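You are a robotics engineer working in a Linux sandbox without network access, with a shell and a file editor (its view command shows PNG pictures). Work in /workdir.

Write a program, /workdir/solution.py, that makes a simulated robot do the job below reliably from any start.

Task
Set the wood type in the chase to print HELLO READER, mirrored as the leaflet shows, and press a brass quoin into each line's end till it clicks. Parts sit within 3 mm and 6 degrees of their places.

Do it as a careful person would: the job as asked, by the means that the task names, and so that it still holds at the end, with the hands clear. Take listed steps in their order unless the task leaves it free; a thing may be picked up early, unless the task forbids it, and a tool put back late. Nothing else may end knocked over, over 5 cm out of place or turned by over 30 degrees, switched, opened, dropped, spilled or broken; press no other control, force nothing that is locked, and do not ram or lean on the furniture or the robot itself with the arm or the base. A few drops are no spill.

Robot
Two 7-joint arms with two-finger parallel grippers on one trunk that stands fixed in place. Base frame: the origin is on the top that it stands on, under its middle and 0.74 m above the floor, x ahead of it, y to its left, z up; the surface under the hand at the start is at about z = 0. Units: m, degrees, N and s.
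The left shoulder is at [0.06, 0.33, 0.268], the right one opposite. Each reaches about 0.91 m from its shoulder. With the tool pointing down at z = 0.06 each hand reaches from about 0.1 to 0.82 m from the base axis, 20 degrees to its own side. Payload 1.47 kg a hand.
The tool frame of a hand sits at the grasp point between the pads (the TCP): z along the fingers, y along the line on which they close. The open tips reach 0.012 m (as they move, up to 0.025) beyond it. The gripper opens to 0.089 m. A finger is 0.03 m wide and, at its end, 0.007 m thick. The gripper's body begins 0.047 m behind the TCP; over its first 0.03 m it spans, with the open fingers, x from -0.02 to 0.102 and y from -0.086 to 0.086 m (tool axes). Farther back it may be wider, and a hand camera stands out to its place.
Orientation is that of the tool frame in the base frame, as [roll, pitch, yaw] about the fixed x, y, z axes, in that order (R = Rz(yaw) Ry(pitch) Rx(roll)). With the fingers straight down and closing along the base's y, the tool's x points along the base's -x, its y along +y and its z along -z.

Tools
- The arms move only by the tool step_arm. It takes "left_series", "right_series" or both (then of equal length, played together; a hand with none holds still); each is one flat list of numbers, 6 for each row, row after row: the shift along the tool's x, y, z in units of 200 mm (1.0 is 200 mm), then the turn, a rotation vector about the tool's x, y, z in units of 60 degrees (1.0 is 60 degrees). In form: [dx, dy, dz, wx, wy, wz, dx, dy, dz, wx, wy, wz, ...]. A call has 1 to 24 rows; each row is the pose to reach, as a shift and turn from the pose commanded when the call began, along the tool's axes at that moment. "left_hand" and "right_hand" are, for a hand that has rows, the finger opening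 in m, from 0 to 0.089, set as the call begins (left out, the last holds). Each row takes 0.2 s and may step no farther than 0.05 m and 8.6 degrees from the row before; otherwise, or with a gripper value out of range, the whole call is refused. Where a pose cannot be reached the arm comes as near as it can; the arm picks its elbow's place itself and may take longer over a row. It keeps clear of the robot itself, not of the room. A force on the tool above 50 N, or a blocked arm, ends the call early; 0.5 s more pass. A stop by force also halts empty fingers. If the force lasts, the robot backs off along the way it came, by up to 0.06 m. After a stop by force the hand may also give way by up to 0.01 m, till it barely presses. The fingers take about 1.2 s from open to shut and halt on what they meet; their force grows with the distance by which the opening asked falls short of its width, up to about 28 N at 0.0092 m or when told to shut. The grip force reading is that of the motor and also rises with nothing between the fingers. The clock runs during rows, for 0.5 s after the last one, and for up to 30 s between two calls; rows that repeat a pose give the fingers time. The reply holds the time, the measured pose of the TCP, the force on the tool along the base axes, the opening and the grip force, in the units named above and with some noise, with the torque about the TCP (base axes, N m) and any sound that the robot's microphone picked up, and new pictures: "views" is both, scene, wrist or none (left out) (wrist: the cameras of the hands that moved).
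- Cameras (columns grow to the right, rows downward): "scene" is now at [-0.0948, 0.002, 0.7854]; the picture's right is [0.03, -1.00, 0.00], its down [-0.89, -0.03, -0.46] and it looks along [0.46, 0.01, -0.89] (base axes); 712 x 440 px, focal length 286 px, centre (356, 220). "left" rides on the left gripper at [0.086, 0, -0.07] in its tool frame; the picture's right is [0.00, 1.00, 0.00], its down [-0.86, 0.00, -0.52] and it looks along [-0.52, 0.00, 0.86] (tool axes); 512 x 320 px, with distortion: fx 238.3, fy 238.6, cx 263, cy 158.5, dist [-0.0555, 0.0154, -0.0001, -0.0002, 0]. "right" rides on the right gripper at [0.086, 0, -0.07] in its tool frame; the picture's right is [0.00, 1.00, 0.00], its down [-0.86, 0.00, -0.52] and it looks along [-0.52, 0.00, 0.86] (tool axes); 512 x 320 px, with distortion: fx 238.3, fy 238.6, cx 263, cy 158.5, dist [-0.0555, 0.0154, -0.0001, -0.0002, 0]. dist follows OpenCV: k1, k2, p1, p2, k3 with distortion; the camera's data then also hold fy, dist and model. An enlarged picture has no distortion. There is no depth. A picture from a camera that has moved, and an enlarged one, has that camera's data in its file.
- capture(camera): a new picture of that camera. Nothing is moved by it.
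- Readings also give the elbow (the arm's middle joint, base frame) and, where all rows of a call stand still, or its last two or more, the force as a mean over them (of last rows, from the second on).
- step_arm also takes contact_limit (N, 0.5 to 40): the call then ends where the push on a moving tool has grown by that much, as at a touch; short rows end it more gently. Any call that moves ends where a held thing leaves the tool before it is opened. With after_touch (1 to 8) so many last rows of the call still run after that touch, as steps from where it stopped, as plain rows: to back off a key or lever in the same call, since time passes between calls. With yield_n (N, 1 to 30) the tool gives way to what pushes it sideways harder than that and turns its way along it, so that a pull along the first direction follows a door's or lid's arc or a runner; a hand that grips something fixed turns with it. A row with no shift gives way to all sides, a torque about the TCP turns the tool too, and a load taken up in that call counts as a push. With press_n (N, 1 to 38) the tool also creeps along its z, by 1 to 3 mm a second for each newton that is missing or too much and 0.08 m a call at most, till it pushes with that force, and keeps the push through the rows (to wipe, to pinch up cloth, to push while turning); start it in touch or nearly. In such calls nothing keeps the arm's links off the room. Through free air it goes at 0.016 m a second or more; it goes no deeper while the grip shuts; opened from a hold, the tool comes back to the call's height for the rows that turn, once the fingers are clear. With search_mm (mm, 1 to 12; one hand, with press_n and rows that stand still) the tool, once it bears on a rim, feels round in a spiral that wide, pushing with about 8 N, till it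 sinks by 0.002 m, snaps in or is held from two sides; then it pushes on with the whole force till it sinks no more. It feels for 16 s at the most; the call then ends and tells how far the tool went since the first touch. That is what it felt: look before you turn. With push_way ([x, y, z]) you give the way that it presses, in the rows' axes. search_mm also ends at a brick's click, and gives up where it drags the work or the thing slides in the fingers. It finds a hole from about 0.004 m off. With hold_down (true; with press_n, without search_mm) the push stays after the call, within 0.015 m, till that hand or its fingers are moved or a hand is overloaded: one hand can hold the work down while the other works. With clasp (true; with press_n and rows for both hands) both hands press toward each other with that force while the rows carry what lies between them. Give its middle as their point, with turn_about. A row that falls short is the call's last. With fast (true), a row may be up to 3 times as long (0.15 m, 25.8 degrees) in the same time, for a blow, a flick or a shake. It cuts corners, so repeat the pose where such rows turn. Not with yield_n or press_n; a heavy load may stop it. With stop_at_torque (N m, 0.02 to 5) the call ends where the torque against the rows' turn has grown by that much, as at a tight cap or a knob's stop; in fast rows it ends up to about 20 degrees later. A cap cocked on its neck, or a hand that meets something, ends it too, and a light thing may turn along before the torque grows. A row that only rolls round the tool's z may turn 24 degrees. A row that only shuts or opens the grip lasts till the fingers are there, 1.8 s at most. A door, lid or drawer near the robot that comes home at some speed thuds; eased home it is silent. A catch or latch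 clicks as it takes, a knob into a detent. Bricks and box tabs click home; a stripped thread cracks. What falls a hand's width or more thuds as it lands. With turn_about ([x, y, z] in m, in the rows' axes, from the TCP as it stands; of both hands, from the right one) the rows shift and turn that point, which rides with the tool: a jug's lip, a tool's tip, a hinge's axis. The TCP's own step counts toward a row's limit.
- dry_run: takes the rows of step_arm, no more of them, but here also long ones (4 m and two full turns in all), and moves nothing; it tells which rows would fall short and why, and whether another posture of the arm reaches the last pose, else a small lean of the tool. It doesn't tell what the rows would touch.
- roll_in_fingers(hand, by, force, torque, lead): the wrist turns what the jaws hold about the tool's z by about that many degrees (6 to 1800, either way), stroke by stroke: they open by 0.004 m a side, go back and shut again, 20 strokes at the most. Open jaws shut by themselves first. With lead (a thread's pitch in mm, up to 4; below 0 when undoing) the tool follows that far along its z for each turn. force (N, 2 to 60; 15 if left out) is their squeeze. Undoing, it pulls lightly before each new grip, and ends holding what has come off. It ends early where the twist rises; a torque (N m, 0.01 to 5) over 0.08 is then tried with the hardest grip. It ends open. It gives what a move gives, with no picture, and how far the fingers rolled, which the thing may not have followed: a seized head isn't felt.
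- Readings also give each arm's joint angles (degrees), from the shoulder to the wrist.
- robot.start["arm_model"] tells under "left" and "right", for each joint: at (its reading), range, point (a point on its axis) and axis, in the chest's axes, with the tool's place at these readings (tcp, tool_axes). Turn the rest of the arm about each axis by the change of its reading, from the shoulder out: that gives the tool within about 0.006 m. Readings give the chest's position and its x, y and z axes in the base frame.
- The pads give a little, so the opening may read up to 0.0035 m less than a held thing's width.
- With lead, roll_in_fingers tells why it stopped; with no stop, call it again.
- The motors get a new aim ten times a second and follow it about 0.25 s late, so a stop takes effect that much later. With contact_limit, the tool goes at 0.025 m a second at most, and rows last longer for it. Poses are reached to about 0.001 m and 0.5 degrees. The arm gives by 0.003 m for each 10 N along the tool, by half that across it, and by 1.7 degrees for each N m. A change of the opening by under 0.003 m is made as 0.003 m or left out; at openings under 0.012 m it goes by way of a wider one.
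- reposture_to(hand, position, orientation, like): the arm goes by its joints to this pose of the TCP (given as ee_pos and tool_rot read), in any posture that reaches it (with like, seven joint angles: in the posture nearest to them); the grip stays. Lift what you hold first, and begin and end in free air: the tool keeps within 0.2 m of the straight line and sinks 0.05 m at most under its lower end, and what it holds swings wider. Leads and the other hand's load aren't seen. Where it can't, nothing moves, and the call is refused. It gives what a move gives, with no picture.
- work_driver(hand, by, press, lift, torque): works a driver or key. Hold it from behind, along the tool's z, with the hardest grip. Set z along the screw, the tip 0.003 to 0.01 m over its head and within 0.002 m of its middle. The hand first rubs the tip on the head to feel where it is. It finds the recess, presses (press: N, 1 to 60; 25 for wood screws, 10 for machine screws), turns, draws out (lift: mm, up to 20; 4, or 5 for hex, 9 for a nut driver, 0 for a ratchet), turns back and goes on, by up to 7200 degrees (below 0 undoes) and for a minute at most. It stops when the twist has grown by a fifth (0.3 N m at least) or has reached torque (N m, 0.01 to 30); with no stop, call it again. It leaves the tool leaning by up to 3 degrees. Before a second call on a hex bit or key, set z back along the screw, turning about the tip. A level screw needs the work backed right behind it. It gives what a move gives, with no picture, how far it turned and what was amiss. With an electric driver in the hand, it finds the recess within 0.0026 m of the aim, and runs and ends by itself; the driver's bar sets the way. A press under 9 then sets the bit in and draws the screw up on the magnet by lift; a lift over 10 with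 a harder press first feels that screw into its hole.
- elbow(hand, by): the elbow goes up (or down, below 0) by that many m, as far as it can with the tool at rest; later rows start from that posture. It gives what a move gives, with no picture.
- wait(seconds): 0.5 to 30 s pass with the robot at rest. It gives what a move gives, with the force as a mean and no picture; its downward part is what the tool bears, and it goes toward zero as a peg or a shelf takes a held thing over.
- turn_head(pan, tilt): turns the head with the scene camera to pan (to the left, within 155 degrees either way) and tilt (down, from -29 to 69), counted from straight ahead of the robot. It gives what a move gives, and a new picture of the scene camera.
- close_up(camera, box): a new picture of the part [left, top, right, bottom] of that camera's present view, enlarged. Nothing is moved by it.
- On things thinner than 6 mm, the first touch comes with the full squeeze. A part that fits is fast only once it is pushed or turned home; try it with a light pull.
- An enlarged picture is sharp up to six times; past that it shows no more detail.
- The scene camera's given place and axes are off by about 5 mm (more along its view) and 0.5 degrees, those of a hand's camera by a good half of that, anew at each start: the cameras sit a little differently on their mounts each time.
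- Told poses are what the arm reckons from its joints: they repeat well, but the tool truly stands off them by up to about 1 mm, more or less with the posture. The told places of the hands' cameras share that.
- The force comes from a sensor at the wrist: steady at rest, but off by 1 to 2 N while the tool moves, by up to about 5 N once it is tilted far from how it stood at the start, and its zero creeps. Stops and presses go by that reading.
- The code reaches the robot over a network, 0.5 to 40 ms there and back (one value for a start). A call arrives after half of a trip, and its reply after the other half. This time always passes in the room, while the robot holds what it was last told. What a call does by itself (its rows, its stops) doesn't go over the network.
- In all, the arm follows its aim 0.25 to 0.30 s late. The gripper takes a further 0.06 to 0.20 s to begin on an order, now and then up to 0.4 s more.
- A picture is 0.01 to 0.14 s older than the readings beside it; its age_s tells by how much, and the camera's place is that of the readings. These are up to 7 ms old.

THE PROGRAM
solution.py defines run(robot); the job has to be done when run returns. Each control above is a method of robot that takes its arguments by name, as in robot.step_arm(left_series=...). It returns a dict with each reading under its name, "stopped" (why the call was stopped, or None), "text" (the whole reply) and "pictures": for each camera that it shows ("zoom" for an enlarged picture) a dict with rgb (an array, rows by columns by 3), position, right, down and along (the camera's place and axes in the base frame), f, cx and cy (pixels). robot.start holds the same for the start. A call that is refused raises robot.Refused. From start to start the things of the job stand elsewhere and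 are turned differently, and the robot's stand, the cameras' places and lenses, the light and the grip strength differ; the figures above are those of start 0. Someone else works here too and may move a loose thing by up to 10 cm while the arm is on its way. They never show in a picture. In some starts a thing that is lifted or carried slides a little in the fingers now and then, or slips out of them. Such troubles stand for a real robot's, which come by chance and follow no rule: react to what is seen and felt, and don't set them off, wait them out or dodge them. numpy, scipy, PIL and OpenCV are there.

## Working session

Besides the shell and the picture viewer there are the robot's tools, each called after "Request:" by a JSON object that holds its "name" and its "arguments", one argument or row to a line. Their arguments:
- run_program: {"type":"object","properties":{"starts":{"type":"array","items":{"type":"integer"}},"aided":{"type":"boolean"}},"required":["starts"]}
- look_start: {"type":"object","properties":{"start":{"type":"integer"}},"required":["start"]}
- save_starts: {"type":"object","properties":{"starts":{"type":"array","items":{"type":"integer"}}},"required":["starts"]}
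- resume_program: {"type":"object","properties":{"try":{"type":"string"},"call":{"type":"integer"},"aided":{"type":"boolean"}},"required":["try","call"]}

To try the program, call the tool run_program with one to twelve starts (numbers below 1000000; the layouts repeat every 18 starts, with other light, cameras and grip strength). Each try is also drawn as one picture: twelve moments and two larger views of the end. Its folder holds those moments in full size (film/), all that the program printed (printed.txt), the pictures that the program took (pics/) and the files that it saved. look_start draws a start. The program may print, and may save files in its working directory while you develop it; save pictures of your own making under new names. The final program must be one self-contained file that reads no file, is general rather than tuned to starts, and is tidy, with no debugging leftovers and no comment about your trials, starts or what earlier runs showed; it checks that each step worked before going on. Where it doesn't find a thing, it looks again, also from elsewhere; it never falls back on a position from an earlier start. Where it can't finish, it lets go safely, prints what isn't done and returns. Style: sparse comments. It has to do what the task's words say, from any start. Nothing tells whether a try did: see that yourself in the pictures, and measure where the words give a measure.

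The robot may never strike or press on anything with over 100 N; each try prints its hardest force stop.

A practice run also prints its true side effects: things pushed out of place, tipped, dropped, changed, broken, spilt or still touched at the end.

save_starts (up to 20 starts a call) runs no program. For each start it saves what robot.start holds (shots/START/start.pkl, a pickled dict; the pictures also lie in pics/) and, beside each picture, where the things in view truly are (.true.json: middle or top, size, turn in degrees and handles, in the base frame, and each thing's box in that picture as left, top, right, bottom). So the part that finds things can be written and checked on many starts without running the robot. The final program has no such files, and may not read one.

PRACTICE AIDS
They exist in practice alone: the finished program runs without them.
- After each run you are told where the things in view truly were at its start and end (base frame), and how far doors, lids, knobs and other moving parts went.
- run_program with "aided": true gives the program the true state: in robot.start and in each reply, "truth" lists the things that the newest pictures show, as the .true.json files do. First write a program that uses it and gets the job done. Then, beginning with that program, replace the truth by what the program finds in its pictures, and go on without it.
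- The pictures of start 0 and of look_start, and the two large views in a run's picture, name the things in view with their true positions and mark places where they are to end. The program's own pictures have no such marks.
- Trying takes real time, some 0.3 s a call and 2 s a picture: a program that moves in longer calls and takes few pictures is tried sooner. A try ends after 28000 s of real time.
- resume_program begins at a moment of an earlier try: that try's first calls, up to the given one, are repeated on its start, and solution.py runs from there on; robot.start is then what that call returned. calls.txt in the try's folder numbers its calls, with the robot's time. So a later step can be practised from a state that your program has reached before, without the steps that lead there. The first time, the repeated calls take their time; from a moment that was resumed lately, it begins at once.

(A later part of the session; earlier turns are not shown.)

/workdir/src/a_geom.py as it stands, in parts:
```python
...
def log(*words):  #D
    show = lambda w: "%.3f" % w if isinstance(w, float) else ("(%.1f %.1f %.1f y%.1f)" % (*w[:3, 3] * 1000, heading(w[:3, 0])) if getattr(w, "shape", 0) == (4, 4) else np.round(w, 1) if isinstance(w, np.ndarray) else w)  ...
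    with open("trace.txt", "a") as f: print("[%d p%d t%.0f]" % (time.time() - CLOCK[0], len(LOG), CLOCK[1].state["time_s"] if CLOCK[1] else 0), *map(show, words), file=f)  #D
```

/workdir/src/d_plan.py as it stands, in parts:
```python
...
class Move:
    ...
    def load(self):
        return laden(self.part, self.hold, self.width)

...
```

```bash
cd /workdir; cat src/z_dev.py; grep -n -E "SABOTAGE|TUMBLED|TROUBLE|tracked|MOVE" runs/015_start112/trace.txt | cut -c1-170 | head -150
```

```text
class Job(Job):
    """Practice only: lets each part fall once, somewhere awkward."""
    dropped = set()

    def insert(self, move, place):
        if place in self.dropped:
            return super().insert(move, place)
        self.dropped.add(place)
        index = self.places.index(place)
        rng = np.random.default_rng([index, int(self.body.robot.start["pictures"]["scene"]["rgb"].sum()) % 10000])
        hand = move.hand
        for _ in range(40):
            mode = rng.choice(["chase", "table", "hover", "type"], p=[0.45, 0.25, 0.15, 0.15])
            over = move.over(self.chase @ place.entry)
            rot = about("z", rng.uniform(-100, 100)) @ over[:3, :3] @ about("y", rng.choice([0, 0, 25, 55])) @ about("x", rng.choice([0, 0, 0, 50, -50]))
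            if mode == "table":
                at = np.r_[self.spots[np.argsort(apart(self.spots, self.chase[:3, 3]))[rng.integers(30, 70)]], 0]
                rot = about("z", rng.uniform(-100, 100)) @ over[:3, :3] @ [about("y", 60), about("x", 60), about("x", -60)][rng.integers(3)]
            elif mode == "chase":
                at = apply(self.chase, [*rng.uniform(CHASE[0] - 0.005, CHASE[1] + 0.005), 0])
            elif mode == "type" and self.set_parts():
                at = self.set_parts()[rng.integers(len(self.set_parts()))].at * [1, 1, 0] + [*rng.uniform(-0.012, 0.012, 2), 0]
            else:
                at, rot = over[:3, 3] * [1, 1, 0] + [*rng.uniform(-0.008, 0.008, 2), 0], about("z", rng.uniform(-12, 12)) @ over[:3, :3]
            goal = pose(rot, at + UP * 0.0 - (rot @ inv(move.hold)[:3, 3]))
            goal = raised(goal, move.load, rng.uniform(0.042, 0.06))
            if self.travel(hand, goal, move.load):
                log("SABOTAGE", str(place), mode, goal)
                self.body.grip(hand, 0.06)
                self.body.step(hand, [[0.0] * 6] * 3)
                raise Trouble("let fall")
        return super().insert(move, place)
55:[88 p23 t59] MOVE the H of HELLO left direct (436.3 30.2 36.5 y-64.5) lean 0 0.042 [-4.9  0.  25. ]
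61:[99 p24 t86] SABOTAGE the H of HELLO hover (345.6 -10.5 84.5 y-90.1)
62:[101 p24 t89] TROUBLE let fall
75:[125 p34 t110] TUMBLED H (342.5 -15.7 25.6 y-89.6) [-0.2  1.9  9.8] 1.137
76:[125 p34 t110] MOVE the H of HELLO left staging (338.5 -7.7 46.3 y-89.8) lean -0 0.042 [-8.5  0.  20.9]
79:[130 p35 t117] tracked [-0.7  0.1 -0.7] 0.603 0.938
84:[142 p35 t130] MOVE the H of HELLO left direct (435.8 23.8 36.5 y-90.0) lean -0 0.042 [-5.  0. 25.]
95:[157 p38 t145] MOVE the E of HELLO left direct (281.0 -152.4 36.5 y-126.2) lean 0 0.042 [-7.4  0.  25. ]
101:[170 p39 t157] SABOTAGE the E of HELLO chase (265.0 26.2 78.4 y-24.6)
102:[172 p39 t159] TROUBLE let fall
115:[196 p49 t182] TUMBLED E (290.3 25.3 18.5 y-168.5) [ -0.2   0.  -10. ] 0.574
116:[198 p49 t182] MOVE the E of HELLO left staging (288.6 33.5 47.7 y101.5) lean -20 0.033 [  0.    8.4 -29.2]
119:[207 p50 t195] tracked [-0.1 -0.5  0. ] 0.374 0.764
130:[232 p58 t220] TUMBLED E (290.5 25.3 19.4 y23.3) [-10.    0.    0.1] 0.672
131:[232 p58 t220] TROUBLE the grip missed
132:[232 p58 t220] MOVE the E of HELLO left staging (303.5 27.8 47.8 y-168.9) lean 45 0.042 [-28.4   0.   13.3]
135:[241 p59 t231] tracked [0.  0.  0.3] 0.052 0.869
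140:[257 p59 t246] MOVE the E of HELLO left direct (278.4 -132.2 36.5 y-169.2) lean 0 0.042 [-7.5  0.  25. ]
151:[282 p62 t270] MOVE the L of HELLO left direct (358.4 158.1 36.5 y127.1) lean 0 0.042 [-8.2 -0.  25. ]
157:[297 p63 t285] SABOTAGE the L of HELLO hover (334.6 32.4 89.8 y-92.3)
158:[299 p63 t288] TROUBLE let fall
171:[323 p73 t309] TUMBLED L (344.3 20.5 24.0 y-63.8) [  0.1 -10.    0.2] 0.906
172:[326 p73 t309] MOVE the L of HELLO left staging (362.4 29.4 46.7 y26.2) lean -10 0.026 [  0.  -22.7  20.3]
175:[336 p74 t323] tracked [-0.3  0.   0.1] 1.289 0.755
180:[363 p74 t346] MOVE the L of HELLO left direct (191.5 -76.6 36.5 y-123.6) lean 0 0.042 [-8.3  0.  25. ]
191:[390 p77 t372] MOVE the L of HELLO left direct (205.6 63.0 36.5 y154.5) lean 0 0.042 [-8.3  0.  25. ]
197:[415 p78 t399] SABOTAGE the L of HELLO type (344.0 24.6 89.5 y119.0)
198:[418 p78 t401] TROUBLE let fall
211:[439 p88 t422] TUMBLED L (438.3 32.4 10.9 y40.7) [-10.    0.    0.1] 1.155
212:[440 p88 t422] MOVE the L of HELLO left staging (435.2 29.8 30.5 y39.8) lean -0 0.042 [-20.7   0.   -4. ]
215:[444 p89 t428] tracked [ 0.   0.2 -0.7] 0.036 0.804
220:[458 p89 t440] MOVE the L of HELLO left staging (439.4 30.2 30.2 y69.9) lean -28 0.042 [-20.4  -0.   11.5]
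223:[460 p90 t443] tracked [ 0.   0.9 -0.9] 0.491 0.840
228:[468 p90 t451] TROUBLE stopped on the way: stopped in row 12 (left hand): the held thing left the tool; the commanded pose is now the measured one
241:[491 p100 t474] TUMBLED L (485.0 138.2 12.3 y-102.8) [  0.4  -0.2 -10. ] 0.813
242:[495 p100 t474] MOVE the L of HELLO right staging (476.8 140.1 31.2 y167.2) lean -20 0.032 [ -0.    8.4 -19.7]
248:[507 p102 t493] tracked [-0.4  1.1  0. ] 2.055 0.851
253:[529 p102 t509] MOVE the L of HELLO right staging (308.0 -152.1 30.2 y137.1) lean -28 0.032 [-0.  15.2 11.5]
256:[535 p103 t515] tracked [ 2.6  0.  -3. ] 0.274 0.935
261:[548 p103 t529] MOVE the L of HELLO right direct (291.3 -123.6 36.5 y47.2) lean 0 0.042 [-8.2  0.  25. ]
272:[567 p106 t548] MOVE the O of HELLO right direct (295.6 266.5 36.5 y38.8) lean 0 0.042 [ 5.8  0.  25. ]
278:[577 p107 t559] SABOTAGE the O of HELLO chase (275.1 75.2 90.3 y-18.1)
279:[579 p107 t561] TROUBLE let fall
292:[606 p117 t586] TUMBLED O (291.0 59.5 26.8 y175.7) [ 9.1 -4.2 -0.1] 0.829
293:[608 p117 t586] MOVE the O of HELLO right staging (287.0 59.7 44.8 y174.6) lean -0 0.035 [18.1 -3.9  0. ]
296:[613 p118 t593] tracked [ 0.3  0.1 -0.1] 0.229 0.984
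301:[629 p118 t605] MOVE the O of HELLO left staging (195.1 99.0 30.2 y-95.4) lean -28 0.042 [17.9  0.  11.5]
305:[641 p119 t621] tracked [ 0.  -0.2 -0.8] 0.212 0.865
310:[658 p119 t637] MOVE the O of HELLO left direct (436.3 55.1 36.5 y-95.3) lean -0 0.042 [ 5.8 -0.  25. ]
327:[678 p123 t655] MOVE the quoin of HELLO left staging (122.5 -44.5 29.7 y-52.5) lean -20 0.042 [-21.7   0.   12.4]
334:[701 p124 t676] MOVE the quoin of HELLO left direct (204.5 -73.2 37.5 y157.5) lean -0 0.042 [-10.    0.   27.5]
340:[714 p125 t689] SABOTAGE the quoin of HELLO chase (290.3 -23.6 85.2 y-116.3)
341:[716 p125 t691] TROUBLE let fall
346:[722 p127 t694] MOVE the quoin of HELLO left staging (201.3 -71.4 29.7 y-99.3) lean -20 0.042 [-21.7   0.   12.4]
353:[744 p128 t715] MOVE the quoin of HELLO left direct (203.9 -76.4 37.5 y140.8) lean 0 0.042 [-10.    0.   27.5]
366:[768 p130 t741] MOVE the R of READER left direct (224.1 0.2 36.5 y-1.7) lean 0 0.042 [-6.2  0.  25. ]
372:[779 p131 t752] SABOTAGE the R of READER type (333.9 54.4 95.3 y-44.8)
373:[780 p131 t754] TROUBLE let fall
386:[802 p141 t775] TUMBLED R (289.1 63.6 23.9 y179.8) [ 5.5 -0.2 -8.3] 0.578
387:[804 p141 t775] MOVE the R of READER left staging (285.1 63.9 44.3 y-179.6) lean 0 0.042 [ 14.6   0.  -14.7]
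390:[809 p142 t782] tracked [-1.2 -0.1  0.5] 1.445 0.801
395:[824 p142 t796] MOVE the R of READER right direct (386.1 -155.6 36.5 y-16.4) lean 0 0.042 [-6.2  0.  25. ]
414:[867 p145 t838] MOVE the E of READER right direct (472.5 -34.9 36.5 y-168.3) lean 0 0.042 [-7.5  0.  25. ]
420:[885 p146 t856] SABOTAGE the E of READER chase (342.1 36.9 86.2 y-55.3)
421:[887 p146 t858] TROUBLE let fall
507:[1016 p210 t985] MOVE the E of READER left direct (446.1 143.8 36.5 y-51.5) lean 0 0.042 [-7.5 -0.  25. ]
521:[1038 p212 t1007] TROUBLE it does not go in
524:[1047 p212 t1015] MOVE the E of READER left direct (431.1 -35.0 36.5 y-51.4) lean -0 0.042 [-7.5  0.  25. ]
537:[1063 p214 t1030] TROUBLE it does not go in
540:[1072 p214 t1038] MOVE the E of READER left direct (281.2 -124.4 36.5 y-51.6) lean 0 0.042 [-7.5 -0.  25. ]
553:[1088 p216 t1053] TROUBLE it does not go in
556:[1097 p216 t1061] MOVE the E of READER left direct (431.0 25.0 36.5 y-51.9) lean -0 0.042 [-7.5 -0.  25. ]
569:[1115 p218 t1076] TROUBLE it does not go in
572:[1121 p218 t1084] MOVE the E of READER left direct (281.0 -124.1 36.5 y-52.1) lean 0 0.042 [-7.5 -0.  25. ]
584:[1139 p221 t1101] MOVE the A of READER right direct (462.6 -205.3 36.5 y-42.7) lean 0 0.042 [-4.4  0.  25. ]
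591:[1156 p222 t1118] SABOTAGE the A of READER hover (285.3 7.2 90.6 y91.4)
592:[1158 p222 t1121] TROUBLE let fall
605:[1180 p232 t1142] TUMBLED A (291.4 4.1 20.3 y90.9) [ 9.3 -3.8  0.1] 0.318
606:[1180 p232 t1142] MOVE the A of READER right staging (291.6 4.1 42.4 y92.1) lean 0 0.035 [20.5 -8.4  0. ]
609:[1185 p233 t1148] tracked [-0.2  0.2  0.4] 0.783 0.744
614:[1198 p233 t1161] MOVE the A of READER right staging (423.8 19.2 29.7 y-177.8) lean -20 0.042 [16.1  0.  12.4]
617:[1202 p234 t1166] tracked [ 0.   2.1 -0.3] 3.108 0.437
622:[1217 p234 t1181] MOVE the A of READER right direct (435.7 23.6 36.5 y92.2) lean -0 0.042 [-4.4  0.  25. ]
637:[1242 p245 t1205] TUMBLED A (230.7 33.6 12.5 y-83.2) [  0.2   0.1 -10. ] 0.535
638:[1245 p245 t1205] MOVE the A of READER right staging (238.1 34.5 36.2 y6.8) lean -28 0.039 [  0.   -7.5 -24.7]
641:[1250 p246 t1212] tracked [-0.8  1.   0. ] 0.792 0.593
646:[1268 p246 t1229] MOVE the A of READER right staging (207.6 75.9 29.7 y-23.1) lean -20 0.039 [  0.  -14.7  12.4]
649:[1271 p247 t1233] tracked [ 0.5  0.  -4.6] 1.132 0.829
652:[1276 p247 t1238] TROUBLE it slipped out
665:[1295 p257 t1256] TUMBLED A (188.5 69.8 16.0 y-105.8) [  0.  -10.    0.1] 1.140
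666:[1297 p257 t1256] MOVE the A of READER right staging (199.6 66.7 34.7 y-15.8) lean -28 0.039 [  0.  -19.7  11.5]
669:[1306 p258 t1271] tracked [-0.3  0.  -2.1] 0.728 0.849
674:[1316 p258 t1281] TROUBLE stopped on the way: stopped in row 12 (right hand): the held thing left the tool; the commanded pose is now the measured one
679:[1319 p260 t1284] MOVE the A of READER right direct (474.0 -236.2 36.5 y20.5) lean 0 0.042 [-4.4  0.  25. ]
697:[1353 p263 t1316] MOVE the D of READER right direct (120.2 105.1 36.5 y57.8) lean 0 0.042 [-5.3  0.  25. ]
703:[1364 p264 t1328] SABOTAGE the D of READER chase (309.1 0.1 88.2 y-43.8)
704:[1366 p264 t1330] TROUBLE let fall
742:[1423 p298 t1383] TUMBLED D (318.0 -16.5 36.8 y1.0) [ 7.7 -0.3  6.4] 0.916
743:[1423 p298 t1383] MOVE the D of READER left staging (307.6 -15.8 59.0 y0.3) lean 36 0.042 [10.5 -0.  22.1]
746:[1429 p299 t1391] tracked [-0.6  0.1 -0.3] 0.657 0.727
751:[1441 p299 t1404] MOVE the D of READER left direct (431.5 -37.2 36.5 y149.3) lean -0 0.042 [-5.4  0.  25. ]
763:[1475 p302 t1437] MOVE the E of READER left direct (437.9 12.5 36.5 y91.8) lean 0 0.042 [-7.4  0.  25. ]
769:[1493 p303 t1454] SABOTAGE the E of READER table (248.8 48.4 96.5 y-113.6)
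770:[1495 p303 t1456] TROUBLE let fall
771:[1495 p303 t1456] TROUBLE none is in sight
784:[1513 p313 t1474] TUMBLED E (169.1 73.9 11.5 y-111.8) [  0.2   0.  -10. ] 0.671
785:[1515 p313 t1474] MOVE the E of READER left staging (173.7 85.4 31.2 y68.2) lean -20 0.042 [-12.4  -0.  -19.7]
788:[1529 p314 t1492] tracked [1.1 0.2 0. ] 1.394 0.777
793:[1547 p314 t1511] MOVE the E of READER left staging (440.2 0.5 29.7 y68.1) lean -20 0.042 [-19.1  -0.   12.4]
796:[1551 p315 t1516] tracked [ 0.   1.4 -1.2] 0.987 0.808
801:[1564 p315 t1530] MOVE the E of READER left direct (432.8 -17.2 36.5 y67.9) lean 0 0.042 [-7.5  0.  25. ]
812:[1590 p318 t1552] MOVE the R of READER left staging (185.1 -15.8 29.7 y-149.3) lean -20 0.042 [17.9 -0.  12.4]
815:[1594 p319 t1556] tracked [ 0.   0.8 -2.2] 0.399 0.858
820:[1615 p319 t1576] MOVE the R of READER left direct (195.4 -3.5 36.5 y-89.4) lean 0 0.042 [-6.2  0.  25. ]
826:[1629 p320 t1592] SABOTAGE the R of READER table (278.7 142.9 95.8 y-98.9)
827:[1631 p320 t1595] TROUBLE let fall
840:[1650 p330 t1613] TUMBLED R (231.9 143.6 15.4 y-97.9) [-0.  10.   0.1] 1.070
841:[1652 p330 t1613] MOVE the R of READER right staging (219.6 145.3 29.7 y172.1) lean -20 0.036 [-0.  14.7 12.4]
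845:[1665 p331 t1630] tracked [ 0.5  0.  -0.2] 1.158 0.914
849:[1675 p331 t1640] TROUBLE stopped on the way: stopped in row 17 (right hand): the held thing left the tool; the commanded pose is now the measured one
862:[1705 p341 t1671] TUMBLED R (198.0 137.7 12.3 y-117.7) [-10.    0.    0.4] 0.912
863:[1707 p341 t1671] MOVE the R of READER left staging (192.1 126.7 29.7 y-118.1) lean -20 0.042 [-17.9   0.   12.4]
867:[1720 p342 t1686] tracked [-0.   0.8 -2.3] 0.708 0.865
872:[1735 p342 t1701] MOVE the R of READER left direct (435.7 55.4 36.5 y-88.4) lean -0 0.042 [-6.2  0.  25. ]
876:[1737 p343 t1704] MOVE the R of READER left direct (434.7 44.2 36.5 y-89.1) lean 0 0.042 [-6.2  0.  25. ]
894:[1767 p347 t1726] MOVE the quoin of READER left staging (36.9 -116.8 28.2 y-2.7) lean -10 0.032 [-20.2   3.7   0. ]
899:[1779 p348 t1741] TROUBLE it slipped out
903:[1793 p349 t1746] MOVE the quoin of READER right staging (31.1 -103.1 28.2 y-176.7) lean 10 0.026 [-20.2  -8.3  -0. ]
908:[1811 p349 t1760] MOVE the quoin of READER left staging (31.1 -103.1 28.2 y3.3) lean -10 0.026 [-20.2  -8.3  -0. ]
913:[1823 p349 t1768] MOVE the quoin of READER left staging (22.9 -104.0 29.7 y-86.7) lean -20 0.042 [-21.7  -0.   -0.4]
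915:[1833 p349 t1768] MOVE the quoin of READER right staging (31.1 -103.1 28.2 y3.3) lean -10 0.026 [-20.2  -8.3  -0. ]
920:[1847 p349 t1781] MOVE the quoin of READER right staging (38.8 -102.7 30.5 y-176.7) lean -0 0.026 [-22.5 -16.    0. ]
927:[1874 p350 t1809] MOVE the quoin of READER right staging (195.3 2.4 29.7 y93.3) lean -20 0.042 [-21.7   0.   12.4]
934:[1898 p351 t1832] MOVE the quoin of READER right direct (202.1 -48.4 37.5 y123.3) lean 0 0.042 [-10.   -0.   27.5]
940:[1908 p352 t1845] SABOTAGE the quoin of READER chase (358.6 -23.7 78.3 y-136.6)
941:[1910 p352 t1848] TROUBLE let fall
954:[1935 p362 t1874] TUMBLED quoin (349.2 -69.9 26.8 y19.3) [10.   0.1  0. ] 0.740
955:[1936 p362 t1874] MOVE the quoin of READER right staging (346.3 -81.9 48.5 y-103.6) lean -20 0.042 [21.7  0.  12.4]
958:[1946 p363 t1886] tracked [ 0.  -0.1  1.1] 0.413 0.877
963:[1969 p363 t1907] MOVE the quoin of READER right direct (355.5 -132.8 37.5 y166.4) lean 0 0.042 [10.  -0.  27.5]
```

```bash
cd /workdir; sed -n '420,426p;495,585p' runs/015_start112/trace.txt | cut -c1-200; sed -n '763,772p;894,927p' runs/015_start112/trace.txt | cut -c1-200
```

```text
[885 p146 t856] SABOTAGE the E of READER chase (342.1 36.9 86.2 y-55.3)
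[887 p146 t858] TROUBLE let fall
[887 p146 t858] missing Counter({'E': 1}) [0.3 0.  0.1]
[888 p146 t860]   travel r 5 [ 56.   0.  -0. 112. -15.  74. 116.] [ 2. -0. -1.  0.  0.  0. -0.] 
[889 p147 t860] scan right  patches 
[890 p148 t860] scan right B0.95(251,186) E0.98(449,138) patches 
[892 p148 t863]   travel r 11 [ 68. -32. -13.  79. -20. 124.  43.] [-5.  0.  2.  1.  2. -1. -2.] 
[995 p200 t960]   travel l 6 [ 95.  14. -55. 124.  24.  62.  26.] [ 0.  1. -0. -0.  1.  0. -0.] 
[995 p201 t960] examine left 0.178 [302.8  18.9] [302.3  32.3  15. ]
[998 p202 t964]   travel l 13 [ 74. -24. -36. 160.  -5.  30. 134.] [ 0.  0.  0.  0. -0. -0.  0.] 
[999 p203 t964] examine left 90.178 [302.3  32.3] [372.4  -2.8  15. ]
[1006 p204 t973]   travel l 40 [109. -22. -47. 153. -45.  45. -83.] [ 2. -1. -2. -0. -1.  1.  1.] 
[1006 p205 t973] examine left 180.178 [302.3  32.3] [391.   31.3  15. ]
[1009 p206 t977]   travel l 13 [106.  14. -50. 123.   3.  61. -35.] [ 1. -0. -1.  0.  0. -0.  0.] 
[1009 p207 t977] examine left 270.178 [302.3  32.3] [368.9  74.5  15. ]
[1011 p208 t981]   travel l 14 [ 74. -34. -15.  79. -23. 126.  47.] [ 2. -0. -1. -0. -1.  1.  1.] 
[1014 p208 t985]   travel r 11 [ 65. -51. -55. 136. -40.  82.  30.] [-0.  0.  0.  0.  0. -0. -0.] 
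[1014 p209 t985] scan right  patches 
[1015 p210 t985] scan right F0.96(251,-265) patches (300,-408)
[1016 p210 t985] MOVE the E of READER left direct (446.1 143.8 36.5 y-51.5) lean 0 0.042 [-7.5 -0.  25. ]
[1018 p210 t989]   travel r 11 [ 64. -32. -12.  80. -19. 123.  42.] [ 0.  0. -0. -0. -0.  0. -0.] 
[1021 p210 t993]   travel l 14 [ 68.   7. -42. 136.   8.  39. -32.] [ 8.  1. -8. -0.  2.  0. -2.] 
[1021 p211 t993] hover E0.947(450.5,138.5,11.5)
[1021 p211 t993]   off 0.614 0.121 12.000
[1024 p211 t997] grip 30.100 26.100 [ 1.4  0.4 -0.6] 0.900
[1030 p211 t1001]   travel l 8 [ 83.   5. -26. 140.   4.  35. -37.] [ 3.  0. -3.  0.  0.  0. -0.] 
[1030 p212 t1001] held [-0.5 -0.4  0. ] 0.000 0.651
[1030 p212 t1001] slot [ 0.   2.3 -0.3] 0.853 2.702
[1032 p212 t1002] insert [0. 0. 0.] 30.400 [0.8 0.2 0. ] True
[1033 p212 t1003] insert [-1.5  0.   0. ] 30.700 [0.6 0.5 0.4] True
[1035 p212 t1004] insert [-3.  0.  0.] 31.100 [1.  0.7 0.2] True
[1037 p212 t1006] insert [-4.5  0.   0. ] 31.300 [1.3 0.8 0.2] True
[1038 p212 t1007] insert [-6.  0.  0.] 30.100 [1.1 0.3 0.1] True
[1038 p212 t1007] TROUBLE it does not go in
[1042 p212 t1010]   travel l 8 [ 73.  24. -30. 116.  17.  43. -18.] [ 0.  0. -0. -1.  1.  1. -1.] 
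[1045 p212 t1012] set down (435.7 -40.8 12.3 y-51.4) 0.800 [ 1.1  0.5 -0.2]
[1047 p212 t1015] MOVE the E of READER left direct (431.1 -35.0 36.5 y-51.4) lean -0 0.042 [-7.5  0.  25. ]
[1047 p212 t1016]   travel l 1 [ 72.  23. -29. 115.  15.  46. -17.] [ 0.  0. -0.  0.  0. -0. -0.] 
[1048 p213 t1016] hover E0.951(434.3,-40.1,11.5)
[1048 p213 t1016]   off 1.597 0.007 12.000
[1051 p213 t1020] grip 30.100 24.800 [ 1.1  0.4 -0.5] 0.582
[1056 p213 t1024]   travel l 8 [ 79.   5. -22. 140.   3.  35. -36.] [ 3.  0. -3. -0.  0.  0. -0.] 
[1056 p214 t1024] held [ 2.3 -0.7  0. ] 0.000 0.529
[1056 p214 t1024] slot [ 0.   2.  -0.4] 0.882 2.731
[1057 p214 t1025] insert [0. 0. 0.] 31.300 [1.6 0.7 0.2] True
[1059 p214 t1026] insert [-1.5  0.   0. ] 31.700 [1.1 0.4 0.2] True
[1060 p214 t1027] insert [-3.  0.  0.] 31.900 [1.  0.3 0.1] True
[1062 p214 t1029] insert [-4.5  0.   0. ] 32.200 [1.1 0.5 0.1] True
[1063 p214 t1030] insert [-6.  0.  0.] 32.500 [1.3 0.6 0.3] True
[1063 p214 t1030] TROUBLE it does not go in
[1067 p214 t1033]   travel l 8 [ 82.  21. -18. 119.  10.  42.   6.] [ 2. -0. -2.  0.  1. -0. -1.] 
[1069 p214 t1035] set down (285.8 -130.2 13.4 y-51.6) 1.900 [1.2 0.6 0. ]
[1072 p214 t1038] MOVE the E of READER left direct (281.2 -124.4 36.5 y-51.6) lean 0 0.042 [-7.5 -0.  25. ]
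[1072 p214 t1039]   travel l 1 [ 83.  19. -20. 119.   9.  44.   6.] [ 0. -0. -0.  0.  0. -0. -0.] 
[1073 p215 t1039] hover E0.959(284.8,-130.7,11.5)
[1073 p215 t1039]   off 1.109 0.062 7.582
[1076 p215 t1043] grip 30.100 24.700 [ 1.3  0.5 -0.8] 0.937
[1080 p215 t1047]   travel l 8 [ 74.   5. -17. 140.   2.  35. -35.] [ 2.  0. -2. -0.  1.  0. -1.] 
[1081 p216 t1047] held [ 0.3 -0.6  0. ] 0.000 0.720
[1081 p216 t1047] slot [ 0.   2.2 -0.4] 0.856 2.804
[1082 p216 t1048] insert [0. 0. 0.] 30.200 [0.9 0.  0.4] True
[1084 p216 t1049] insert [-1.5  0.   0. ] 31.000 [1.1 0.4 0. ] True
[1085 p216 t1050] insert [-3.  0.  0.] 30.700 [ 1.   0.2 -0.4] True
[1087 p216 t1052] insert [-4.5  0.   0. ] 31.400 [1.  0.4 0.1] True
[1088 p216 t1053] insert [-6.  0.  0.] 31.600 [ 1.3  0.3 -0.1] True
[1088 p216 t1053] TROUBLE it does not go in
[1092 p216 t1056]   travel l 8 [ 62.  17. -23. 126.  10.  39. -19.] [ 2.  0. -2. -0.  1.  0. -1.] 
[1095 p216 t1058] set down (435.6 19.1 11.7 y-51.9) 0.300 [ 1.4  0.4 -0.4]
[1097 p216 t1061] MOVE the E of READER left direct (431.0 25.0 36.5 y-51.9) lean -0 0.042 [-7.5 -0.  25. ]
[1098 p216 t1062]   travel l 1 [ 63.  15. -24. 125.  10.  42. -20.] [ 0. -0. -0.  0. -0. -0.  0.] 
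[1099 p217 t1062] hover E0.946(435.0,18.9,11.5)
[1099 p217 t1062]   off 0.581 0.432 12.000
[1102 p217 t1066] grip 30.100 25.000 [ 1.5  0.3 -0.8] 0.129
[1107 p217 t1070]   travel l 8 [ 69.   5. -12. 140.   2.  36. -35.] [ 2. -0. -2.  0.  0. -0. -0.] 
[1107 p218 t1070] held [ 0.2 -0.8  0. ] 0.000 0.745
[1107 p218 t1070] slot [ 0.   2.1 -0.2] 0.880 2.877
[1109 p218 t1071] insert [0. 0. 0.] 29.800 [ 1.5  0.5 -0.4] True
[1111 p218 t1072] insert [-1.5  0.   0. ] 30.500 [ 1.5  0.4 -0.2] True
[1112 p218 t1073] insert [-3.  0.  0.] 30.800 [1.  0.3 0.1] True
[1113 p218 t1074] insert [-4.5  0.   0. ] 30.900 [ 1.5  0.6 -0.3] True
[1115 p218 t1076] insert [-6.  0.  0.] 31.400 [ 1.5  0.3 -0.5] True
[1115 p218 t1076] TROUBLE it does not go in
[1118 p218 t1079]   travel l 8 [ 74.  20. -10. 120.   5.  41.   8.] [ 1.  0. -1. -0.  1.  0. -0.] 
[1120 p218 t1081] set down (285.6 -130.0 11.5 y-52.1) -0.000 [ 1.3  0.3 -0.4]
[1121 p218 t1084] MOVE the E of READER left direct (281.0 -124.1 36.5 y-52.1) lean 0 0.042 [-7.5 -0.  25. ]
[1122 p218 t1085]   travel l 1 [ 73.  18.  -9. 119.   4.  43.   9.] [-0. -0. -0.  0.  0. -0. -0.] 
[1123 p219 t1085] hover E0.958(285.3,-130.4,11.5)
[1123 p219 t1085]   off 0.471 0.419 6.906
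[1126 p219 t1089] grip 30.100 25.400 [ 1.4  0.3 -0.7] 0.783
[1130 p219 t1093]   travel l 8 [ 63.   5.  -6. 140.   1.  36. -34.] [ 1. -0. -1.  0.  0. -0. -0.] 
[1131 p220 t1093] held [ 0.6 -0.5  0. ] 0.000 0.801
[1131 p220 t1093] slot [ 0.   2.2 -0.3] 0.867 2.742
[1132 p220 t1094] insert [0. 0. 0.] 27.800 [ 1.6  0.2 -1.2] True
[1134 p220 t1096] insert [-1.5  0.   0. ] 4.900 [ 1.7  0.4 -0.8] True
[1137 p220 t1098] slide [-3.  -0.3  5.1] [ 1.7  1.2 -1.2] True
[1139 p221 t1101] placed the E of READER (-1.5 1.9 0.0 y0.4) 0.934
[1139 p221 t1101] MOVE the A of READER right direct (462.6 -205.3 36.5 y-42.7) lean 0 0.042 [-4.4  0.  25. ]
[1142 p221 t1105]   travel l 14 [ 33. -30.  -1.  80.  -8. 120.  28.] [ 2. -0. -0. -0. -1.  0.  1.] 
[1475 p302 t1437] MOVE the E of READER left direct (437.9 12.5 36.5 y91.8) lean 0 0.042 [-7.4  0.  25. ]
[1477 p302 t1440]   travel l 4 [ 11.  18.  30. 122. -14.  43. 142.] [-2.  0.  2.  0. -0. -0.  0.] 
[1477 p303 t1440] hover E0.958(437.1,19.7,11.5)
[1477 p303 t1440]   off 0.667 0.314 12.000
[1481 p303 t1444] grip 30.100 25.100 [1.  0.9 1.2] 0.471
[1493 p303 t1454]   travel l 32 [  3.  44.  46. 106.  -2.  96. -57.] [ 1. -1. -2. -0.  1.  0. -0.] 
[1493 p303 t1454] SABOTAGE the E of READER table (248.8 48.4 96.5 y-113.6)
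[1495 p303 t1456] TROUBLE let fall
[1495 p303 t1456] TROUBLE none is in sight
[1495 p303 t1456] missing Counter({'E': 1}) [0.2 0.  0.1]
[1767 p347 t1726] MOVE the quoin of READER left staging (36.9 -116.8 28.2 y-2.7) lean -10 0.032 [-20.2   3.7   0. ]
[1773 p347 t1735]   travel l 14 [ 91.  10.  -3. 132.  16.  40.  73.] [-2. -0.  2.  0. -0.  0.  0.] 
[1774 p348 t1735] hover q0.916(39.5,-116.4,8.0)
[1774 p348 t1735]   off 1.346 0.828 2.975
[1778 p348 t1740] grip 20.100 28.100 [ 1.2  0.1 -0.7] 1.049
[1779 p348 t1741] TROUBLE it slipped out
[1781 p348 t1744] missing Counter({'quoin': 1}) [ 0.  -0.1  0.1]
[1784 p348 t1746]   travel l 4 [ 86.  -3.  -4. 119.  -0.  65.  80.] [ 2. -0. -2.  0. -0. -0.  0.] 
[1785 p349 t1746] scan left q0.95(23,-104) patches 
[1793 p349 t1746] MOVE the quoin of READER right staging (31.1 -103.1 28.2 y-176.7) lean 10 0.026 [-20.2  -8.3  -0. ]
[1802 p349 t1759]   travel l 14 [ 78. -34. -15.  79. -25. 126.  49.] [-1.  0. -0. -0.  0. -0. -1.] 
[1804 p349 t1760] DRY right hand would fall short: row 6 (row 6: the arm would meet the robot's body; short by 0.028 m and 0.0 degrees; no clear posture reaches the last pose from here; it does with t
[1804 p349 t1760] DRY right hand would fall short: row 5 (row 5: the arm would meet the robot's body; short by 0.028 m and 0.0 degrees; no clear posture reaches the last pose from here; it does with t
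[1805 p349 t1760] DRY right hand would fall short: row 6 (row 6: the arm would meet the robot's body; short by 0.025 m and 0.0 degrees; no clear posture reaches the last pose from here; it does with t
[1811 p349 t1760] MOVE the quoin of READER left staging (31.1 -103.1 28.2 y3.3) lean -10 0.026 [-20.2  -8.3  -0. ]
[1815 p349 t1767]   travel r 1 [-14. -34.  15.  80.  10. 120.   6.] [ 0.  0.  0. -0. -0.  0. -0.] 
[1817 p349 t1768] DRY left hand would fall short: row 2 (row 2: the arm would meet the robot's body; short by 0.023 m and 0.0 degrees; no clear posture reaches the last pose from here; it does with th
[1818 p349 t1768] DRY left hand would fall short: row 3 (row 3: the arm would meet the robot's body; short by 0.025 m and 0.0 degrees; no clear posture reaches the last pose from here; it does with th
[1819 p349 t1768] DRY left hand would fall short: row 3 (row 3: the arm would meet the robot's body; short by 0.025 m and 0.0 degrees; no clear posture reaches the last pose from here; it does with th
[1823 p349 t1768] MOVE the quoin of READER left staging (22.9 -104.0 29.7 y-86.7) lean -20 0.042 [-21.7  -0.   -0.4]
[1828 p349 t1768] DRY left hand would fall short: row 3, 4 (row 3: the arm would meet the other arm; short by 0.053 m and 12.0 degrees; no clear posture reaches the last pose from here; it does with t
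[1833 p349 t1768] MOVE the quoin of READER right staging (31.1 -103.1 28.2 y3.3) lean -10 0.026 [-20.2  -8.3  -0. ]
[1837 p349 t1780]   travel l 1 [ 60. -32. -11.  79. -18. 123.  40.] [ 0. -0.  0.  0. -0.  0.  0.] 
[1838 p349 t1781] DRY right hand would fall short: row 3 (row 3: the arm would meet the robot's body; short by 0.024 m and 0.0 degrees; no clear posture reaches the last pose from here; it does with t
[1839 p349 t1781] DRY right hand would fall short: row 3 (row 3: the arm would meet the robot's body; short by 0.024 m and 0.0 degrees; no clear posture reaches the last pose from here; it does with t
[1840 p349 t1781] DRY right hand would fall short: row 3 (row 3: the arm would meet the robot's body; short by 0.024 m and 0.0 degrees; no clear posture reaches the last pose from here; it does with t
[1847 p349 t1781] MOVE the quoin of READER right staging (38.8 -102.7 30.5 y-176.7) lean -0 0.026 [-22.5 -16.    0. ]
[1858 p349 t1796]   travel r 30 [  75.  -39.   28.  174.   24.   44. -104.] [-1. -0.  1. -0.  1.  0. -1.] 
[1859 p350 t1796] hover q0.760(24.3,-103.2,8.0)
[1859 p350 t1796]   off 1.495 0.307 0.982
[1862 p350 t1800] grip 20.100 26.900 [-0.2  0.6  0. ] 0.692
[1867 p350 t1804]   travel r 6 [  50.   -4.   15.  152.    2.   31. -120.] [-1. -0.  1.  0.  0.  0. -0.] 
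[1869 p350 t1806] set down (196.0 -10.0 7.7 y48.3) -0.300 [-0.3  0.6 -0.5]
[1874 p350 t1809] MOVE the quoin of READER right staging (195.3 2.4 29.7 y93.3) lean -20 0.042 [-21.7   0.   12.4]
```

```bash
cd /workdir; cat runs/015_start112/printed.txt | cut -c1-200; cat src/c_arm.py
```

```text
the H of HELLO: let fall
the E of HELLO: let fall
the E of HELLO: the grip missed
the L of HELLO: let fall
the L of HELLO: let fall
the L of HELLO: stopped on the way: stopped in row 12 (left hand): the held thing left the tool; the commanded pose is now the measured one
the O of HELLO: let fall
the quoin of HELLO: let fall
the R of READER: let fall
the E of READER: let fall
the E of READER: it does not go in
the E of READER: it does not go in
the E of READER: it does not go in
the E of READER: it does not go in
the A of READER: let fall
the A of READER: it slipped out
the A of READER: stopped on the way: stopped in row 12 (right hand): the held thing left the tool; the commanded pose is now the measured one
the D of READER: let fall
the E of READER: let fall
the E of READER: none is in sight
the R of READER: let fall
the R of READER: stopped on the way: stopped in row 17 (right hand): the held thing left the tool; the commanded pose is now the measured one
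the quoin of READER: it slipped out
the quoin of READER: let fall
Both lines are set and locked.

# ---------------------------------------------------------------- arms

class Kinematics:
    """One arm's joints; follow() foretells the postures that it takes along a path."""

    def __init__(self, start, hand):
        model = start["arm_model"][hand]
        chest = pose(np.array(start["chest axes"]).T, start["chest position"])
        self.zero = np.radians(model["at"])
        low, high = np.array(model["range"]).T
        self.limits = np.radians([np.maximum(low + 4, [-180, -55, -70, -180, -100, -180, -180]),
                                  np.minimum(high - 4, [180, 90, 70, 180, 100, 180, 180])])
        self.points = apply(chest, model["point"])
        self.axes = unit(np.array(model["axis"]) @ chest[:3, :3].T)
        tool = Rotation.from_matrix(np.array(model["tool_axes"]).T).as_matrix()
        self.tool = chest @ pose(tool, model["tcp"])
        self.shoulder = self.points[0]
        self.column = rod([*self.shoulder[:2], -0.1], self.shoulder, 0.068)

    def may_reach(self, T):
        return 0.12 < np.linalg.norm(apply(T, UP * -0.25) - self.shoulder) < 0.77

    def may_spin(self, q, A, B, spin):
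        """Rules out turns that lie far beyond the last joint's range."""
        swing = wrap(heading(apply(B, UP * -0.25) - self.shoulder) - heading(apply(A, UP * -0.25) - self.shoulder))
        return abs(np.degrees(q[6]) - (spin - swing) * np.sign(self.axes[6] @ self.tool[:3, 2])) < 225

    def forward(self, q):
        rot, at = np.eye(3), np.zeros(3)
        points, axes = np.empty((7, 3)), np.empty((7, 3))
        for i in range(7):
            points[i], axes[i] = rot @ self.points[i] + at, rot @ self.axes[i]
            rot = rot @ turn(self.axes[i] * (q[i] - self.zero[i]))
            at = points[i] - rot @ self.points[i]
        return pose(rot, at) @ self.tool, points, axes

    def boxes(self, q):
        """The arm in this posture, as obstacles to the other."""
        T, points, _ = self.forward(q)
        links = [*points[[1, 2, 3, 4, 6]], apply(T, UP * -0.03)]
        return [rod(a, b, 0.06) for a, b in zip(links, links[1:])] + [box(T, (0, -0.01, -0.11), (0.1, 0.01, -0.07), 0.015)]

    def follow(self, q, path):
        """Returns the last posture and the joints' places at each pose, or None if out of reach."""
        places = []
        slack = np.radians([1, 8, 25, 1, 25, 1, 1])
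        low, high = np.minimum(self.limits[0], q - slack), np.maximum(self.limits[1], q + slack)
        T, points, axes = self.forward(q)
        for goal in path:
            before = q
            for _ in range(6):
                error = np.r_[goal[:3, 3] - T[:3, 3], cv2.Rodrigues(goal[:3, :3] @ T[:3, :3].T)[0].ravel()]
                if np.abs(error[:3]).max() < 0.001 and np.abs(error[3:]).max() < 0.005:
                    break
                J = np.vstack([np.cross(axes, T[:3, 3] - points).T, axes.T])
                q = q + J.T @ np.linalg.solve(J @ J.T + 1e-5 * np.eye(6), error)
                T, points, axes = self.forward(q)
            else:
                return None
            if (q < low).any() or (q > high).any() or np.abs(q - before).max() > np.radians(30):
                return None
            places.append(points)
        return q, np.array(places)


class Body:
    """The robot's controls, in terms of base-frame poses."""

    def __init__(self, robot):
        self.robot = robot
        self.state = robot.start
        self.arms = {hand: Kinematics(robot.start, hand) for hand in HANDS}
        self.clicked = False

    def tool(self, hand):
        rot = Rotation.from_euler("xyz", self.state[hand + "_tool_rot"], degrees=True).as_matrix()
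        return pose(rot, self.state[hand + "_ee_pos"])

    def joints(self, hand):
        return np.radians(self.state[hand + "_joint angles"])

    def opening(self, hand):
        return self.state[hand + "_opening"]

    def force(self, hand):
        return np.array(self.state[hand + "_contact_force"])

    def rows(self, hand, path):
        back, rows, last = inv(self.tool(hand)), [], np.zeros(3)
        for T in path:
            step = back @ T
            short = np.degrees(rotvec(step[:3, :3]))
            last = min(short, short - 360 * unit(short), key=lambda way: np.linalg.norm(way - last))
            rows.append([*map(float, step[:3, 3] / 0.2), *map(float, last / 60)])
        return rows

    def step(self, hand, rows, opening=None, **options):
        options[hand + "_series"] = [value for row in rows for value in row]
        if opening is not None:
            options[hand + "_hand"] = float(opening)
        try:
            self.state = self.robot.step_arm(**options)
        except self.robot.Refused as refusal:
            raise Trouble(str(refusal)) from None
        self.clicked |= any(sound in str(self.state.get("heard")) for sound in ("click", "snap"))
        if "heard" in self.state: log("  heard", self.state["heard"])  #D
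        return self.state["stopped"]

    def follow(self, hand, path, opening=None, **options):
        """Plays the path; returns why it was stopped, or None."""
        path = list(path)
        while path:
            here = self.tool(hand)
            distance, angle = gap(here, path[0])
            if distance > 0.048 or angle > 8:
                path[:1] = glide(here, path[0])
            count = len(list(itertools.takewhile(lambda T: gap(here, T)[1] < 165, path[:24])))
            stopped = self.step(hand, self.rows(hand, path[:count]), opening, **options)
            if stopped:
                return stopped
            distance, angle = gap(self.tool(hand), path[count - 1])
            if "press_n" not in options and (distance > 0.006 or angle > 4):
                return "fell short"
            path, opening = path[count:], None
        return None

    def go(self, hand, *goals, step=0.04, **options):
        stops = [self.tool(hand), *goals]
        return self.follow(hand, sum((glide(A, B, step) for A, B in zip(stops, goals)), []), **options)

    def fingers(self, hand):
        """Convex point sets that enclose the fingers."""
        y = self.opening(hand) / 2 / MM
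        pieces = (((-15, y, -14), (15, y + 7, 24.5)), ((-8, y, -25), (8, y + 14, 17)), ((-9, y, -60), (9, y + 30, -20)))
        return [apply(self.tool(hand), corners(*piece) * [1, side, 1] * MM) for piece in pieces for side in (-1, 1)]

    def grip(self, hand, opening):
        if abs(self.opening(hand) - opening) > 2 * MM:
            self.step(hand, [[0.0] * 6], opening)

    def holds(self, hand, width):
        return self.state[hand + "_gripper_force"] > 8 and -3.8 * MM < self.opening(hand) - width < 1.5 * MM

    def reaches(self, hand, path):
        """Asks the robot itself whether it can pass these poses."""
        keep = [self.tool(hand)]
        for T, following in zip(path, path[1:] + [None]):
            if following is not None:
                done, ahead = T[:3, 3] - keep[-1][:3, 3], following[:3, 3] - T[:3, 3]
                bends = np.linalg.norm(unit(done) - unit(ahead)) > 0.2 and np.linalg.norm(done) > 0.002
                if not bends and gap(keep[-1], T)[1] < 45:
                    continue
            keep.append(T)
        try:
            reply = self.robot.dry_run(**{hand + "_series": sum(self.rows(hand, keep[1:25]), [])})
        except self.robot.Refused:
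            return True
        if "fall short" in reply["text"]: log("DRY", reply["text"])  #D
        return "fall short" not in reply["text"]

    def raise_elbow(self, hand):
        shoulder, elbow, wrist = self.arms[hand].forward(self.joints(hand))[1][[1, 3, 4]]
        if abs(unit(np.cross(wrist - shoulder, UP)) @ (elbow - shoulder)) > 0.07:
            with contextlib.suppress(self.robot.Refused):
                self.state = self.robot.elbow(hand=hand, by=0.4)


class Eyes:
    """The cameras, with what has been learnt of their mounts and colour casts."""

    def __init__(self, body):
        self.body = body
        self.lenses = dict(body.state["pictures"])
        self.mounts = {camera: np.eye(4) for camera in CAMERAS}
        self.tints = dict.fromkeys(CAMERAS)
        self.in_tool = {hand: inv(body.tool(hand)) @ camera_pose(self.lenses[hand]) for hand in HANDS}

    def size(self, camera):
        return np.array(self.lenses[camera]["rgb"].shape[1::-1])

    def place(self, camera):
        return self.body.tool(camera) @ self.in_tool[camera] if camera in HANDS else camera_pose(self.lenses[camera])

    def pixels(self, camera, points):
        """Where the points lie in the camera's own, distorted picture, and how far off they are."""
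        lens, local = self.lenses[camera], apply(inv(self.place(camera)), points)
        flat = local[:, :2] / np.maximum(local[:, 2:], 0.01)
        square = np.minimum((flat ** 2).sum(1, keepdims=True), 2)
        k1, k2 = lens.get("dist", (0, 0))[:2]
        return flat * (1 + k1 * square + k2 * square ** 2) * lens["f"] + [lens["cx"], lens["cy"]], local[:, 2]

    def zoom(self, camera, middle, factor):
        span = self.size(camera) / np.clip(factor, 1, 6)
        corner = np.clip(middle - span / 2, 0, self.size(camera) - span)
        reply = self.body.robot.close_up(camera=camera, box=[int(round(v)) for v in (*corner, *(corner + span))])
        view = View(reply["pictures"]["zoom"], self.mounts[camera], self.tints[camera])
        keep(view=reply["pictures"]["zoom"], camera=camera, mount=self.mounts[camera], tint=self.tints[camera], tool=self.body.tool(camera) if camera in HANDS else None, truth=reply.get("truth"))  #D
        return view

    def wide(self, camera):
        self.tints[camera] = None
        view = self.zoom(camera, self.size(camera) / 2, 1)
        self.tints[camera] = view.tint
        return view

    def look(self, camera, points):
        pixels, _ = self.pixels(camera, points)
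        return self.zoom(camera, (pixels.min(0) + pixels.max(0)) / 2, np.min(self.size(camera) / np.ptp(pixels, axis=0)))

    def tiles(self, camera, points):
        """Overlapping enlargements that show these points at about a millimetre to the pixel."""
        pixels, depths = self.pixels(camera, points)
        size = self.size(camera)
        seen = ((pixels > 0) & (pixels < size)).all(1)
        if not seen.any():
            return
        pixels, grain = pixels[seen], np.percentile(depths[seen], 70) / self.lenses[camera]["f"]
        factor = np.clip(grain / (1.15 * MM), 1, 6)
        inner = size / factor - 0.05 / grain
        counts = np.ceil((np.ptp(pixels, axis=0) + 1) / inner)
        cell = (np.ptp(pixels, axis=0) + 1) / counts
        for index in np.unique((pixels - pixels.min(0)) // cell, axis=0):
            yield self.zoom(camera, pixels.min(0) + (index + 0.5) * cell, np.min(size / (cell + 0.05 / grain)))

    def viewpoint(self, hand, point, yaw, lean, distance):
        """The tool's pose that brings the point to the middle of its camera's picture."""
        rot = pointing_down(yaw, lean)
        return pose(rot, point - rot @ apply(self.in_tool[hand], UP * distance))

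    def turn_head(self, pan, tilt):
        self.body.state = self.body.robot.turn_head(pan=pan, tilt=tilt)
        self.lenses["scene"] = self.body.state["pictures"]["scene"]
```

```bash
cd /workdir; sed -n '426,495p' runs/015_start112/trace.txt | grep -v travel | cut -c1-160; sed -n '585,604p;622,637p;752,763p' runs/015_start112/trace.txt | grep -v travel| cut -c1-160; python - <<'E'
import pickle
L=pickle.load(open('runs/015_start112/log.pkl','rb'))
V=[e for e in L if 'view' in e]
print(len(V))
def show(i):
    t=V[i-1]['truth']
    if not t: print(i,None); return
    print(i,[(x['name'],[round(v*1000) for v in (x.get('middle') or x.get('top'))],x.get('turn')) for x in t if ' E' in x['name'] or x['name'].startswith('E')])
print(V[150]['truth'][:2] if V[150]['truth'] else None)
E
```

```text
[893 p149 t864] scan scene P0.99(386,244) B0.94(252,184) E0.98(449,137) patches 
[894 p150 t864] scan scene B0.95(252,184) D0.92(124,111) patches (-57,42)
[895 p151 t864] scan scene A0.99(457,-200) F0.98(250,-265) patches 
[897 p152 t864] scan scene F0.98(250,-265) q0.70(39,-115) patches (289,-554)
[898 p153 t864] scan left P0.98(387,244) B0.94(253,184) E0.97(451,137) patches 
[899 p154 t864] scan left B0.97(253,184) D0.95(125,111) patches 
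[899 p155 t864] scan left A0.99(460,-202) F0.99(251,-266) patches (304,-414)
[900 p156 t864] scan left F0.98(251,-266) q0.78(41,-116) patches (304,-415) (-62,-82)
[901 p157 t864] scan right P0.99(386,241) B0.98(252,182) E0.98(450,135) patches 
[902 p158 t864] scan right B0.97(252,182) D0.96(125,109) patches 
[903 p159 t864] scan right A0.97(458,-203) F0.97(250,-267) patches (302,-411)
[904 p160 t864] scan right F0.98(250,-267) q0.69(39,-117) patches (302,-411)
[907 p161 t872] examine left -0.561 [341.8  36.6] [294.5  30.3  15. ]
[910 p163 t876] examine left 89.439 [294.5  30.3] [374.   -1.7  15. ]
[917 p165 t885] examine left 179.439 [294.5  30.3] None
[920 p167 t889] examine left 269.439 [294.5  30.3] [370.8  76.   15. ]
[922 p169 t890] examine left 269.426 [342.1  75.1] None
[925 p171 t894] examine left 359.426 [342.1  75.1] [293.3  17.6  15. ]
[927 p173 t895] examine left -0.426 [341.7  -7.8] [295.5  44.   15. ]
[930 p175 t899] examine left 89.574 [341.7  -7.8] None
[932 p177 t901] scan left B0.96(253,184) D0.95(125,110) patches 
[933 p178 t901] scan left q0.63(41,-116) patches 
[936 p179 t904] scan left  patches (-48,-71)
[937 p180 t904] scan left q0.80(41,-117) patches (235,-354)
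[942 p181 t910] scan left  patches 
[942 p182 t910] scan left F0.97(252,-265) patches (281,-359) (403,-385)
[947 p183 t914] scan left D0.92(124,110) q0.79(40,-117) patches 
[953 p184 t921] scan left D0.92(124,110) patches 
[954 p185 t921] scan left B0.96(251,183) patches 
[956 p186 t924] scan left D0.94(125,111) patches 
[957 p187 t924] scan left D0.94(125,111) P0.97(387,244) B0.95(253,185) patches 
[959 p188 t926] scan left A0.98(460,-201) patches 
[960 p189 t926] scan left E0.97(451,137) patches 
[962 p190 t929] scan left D0.95(124,111) P0.97(385,244) B0.96(252,185) patches 
[963 p191 t929] scan left B0.95(252,185) P0.98(385,244) patches 
[967 p192 t933] scan left F0.97(252,-266) patches (306,-411)
[967 p193 t933] scan left  patches 
[972 p194 t936] scan left q0.85(41,-117) patches 
[983 p195 t946] scan right A0.97(458,-200) patches 
[983 p196 t946] scan right F0.98(249,-264) patches (285,-347) (330,-428)
[989 p197 t954] scan left  patches 
[991 p198 t956] scan left P0.99(386,245) E0.97(450,138) patches 
[992 p199 t956] scan left P0.99(386,245) B0.97(252,185) patches 
[994 p200 t958] scan left B0.98(253,185) E0.96(450,138) patches (303,19)
[1145 p222 t1108] hover A0.968(457.9,-198.8,11.5)
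[1145 p222 t1108]   off 3.820 0.100 12.000
[1148 p222 t1112] grip 30.100 24.700 [-0.3  0.3  0.1] 0.033
[1156 p222 t1118] SABOTAGE the A of READER hover (285.3 7.2 90.6 y91.4)
[1158 p222 t1121] TROUBLE let fall
[1158 p222 t1121] missing Counter({'A': 1}) [0.3 0.  0.1]
[1160 p223 t1123] scan right B0.96(252,183) D0.95(124,110) patches (231,33) (292,6)
[1161 p224 t1123] scan right  patches (231,33) (292,6)
[1164 p225 t1125] examine right 91.174 [292.5   6.3] [295.1  17.6  15. ]
[1167 p227 t1129] examine right 181.174 [295.1  17.6] [296.6   5.8  15. ]
[1175 p229 t1138] examine right 271.174 [296.6   5.8] [291.6  18.6  15. ]
[1178 p231 t1142] examine right 361.174 [293.7  12. ] [282.9   4.1  15. ]
[1217 p234 t1181] MOVE the A of READER right direct (435.7 23.6 36.5 y92.2) lean -0 0.042 [-4.4  0.  25. ]
[1220 p235 t1184] hover E0.959(434.8,19.6,11.5)
[1220 p235 t1184] missing Counter({'A': 1}) [0.4 0.  0. ]
[1222 p236 t1186] scan right B0.95(252,184) patches (231,32)
[1223 p237 t1186] scan right E0.95(435,19) patches (230,34)
[1225 p238 t1188] examine right 92.326 [230.8  32.5] [236.9  55.6  15. ]
[1228 p240 t1192] examine right 182.326 [236.9  55.6] [229.1  34.6  15. ]
[1236 p242 t1201] examine right 272.326 [229.1  34.6] [232.3  30.1  15. ]
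[1239 p244 t1205] examine right 362.326 [236.1  39. ] [227.9  32.9  15. ]
[1242 p245 t1205] TUMBLED A (230.7 33.6 12.5 y-83.2) [  0.2   0.1 -10. ] 0.535
[1448 p300 t1412] hover E0.933(437.7,20.0,11.5) D0.960(436.5,-40.6,11.5)
[1448 p300 t1412]   off 0.763 0.739 12.000
[1451 p300 t1417] grip 30.100 25.000 [ 1.7  0.4 -1. ] 0.699
[1465 p301 t1428] held [ 1.2 -0.8  0. ] 0.000 0.631
[1465 p301 t1428] slot [ 0.1  2.2 -0.7] 0.901 2.963
[1468 p301 t1430] insert [0. 0. 0.] 9.500 [ 1.2  0.5 -1. ] True
[1470 p301 t1433] insert [-0.4  0.7  0. ] 0.300 [ 1.5  0.6 -0.8] True
[1472 p301 t1435] slide [-1.3 -0.5  0.3] [ 1.3  1.7 -1. ] True
[1475 p302 t1437] placed the D of READER (-0.2 2.1 0.0 y-0.3) 0.969
[1475 p302 t1437] MOVE the E of READER left direct (437.9 12.5 36.5 y91.8) lean 0 0.042 [-7.4  0.  25. ]
367
[{'name': 'letter h block', 'centre': [0.344, -0.03, 0.02], 'size': [0.026, 0.03, 0.023], 'yaw': -90.0, 'tilt': 0, 'foot_top_z': [0.008, 0.031]}, {'name': 'letter e block', 'centre': [0.344, -0.007, 0.02], 'size': [0.021, 0.03, 0.023], 'yaw': -90.0, 'tilt': 0, 'foot_top_z': [0.008, 0.031]}]
```

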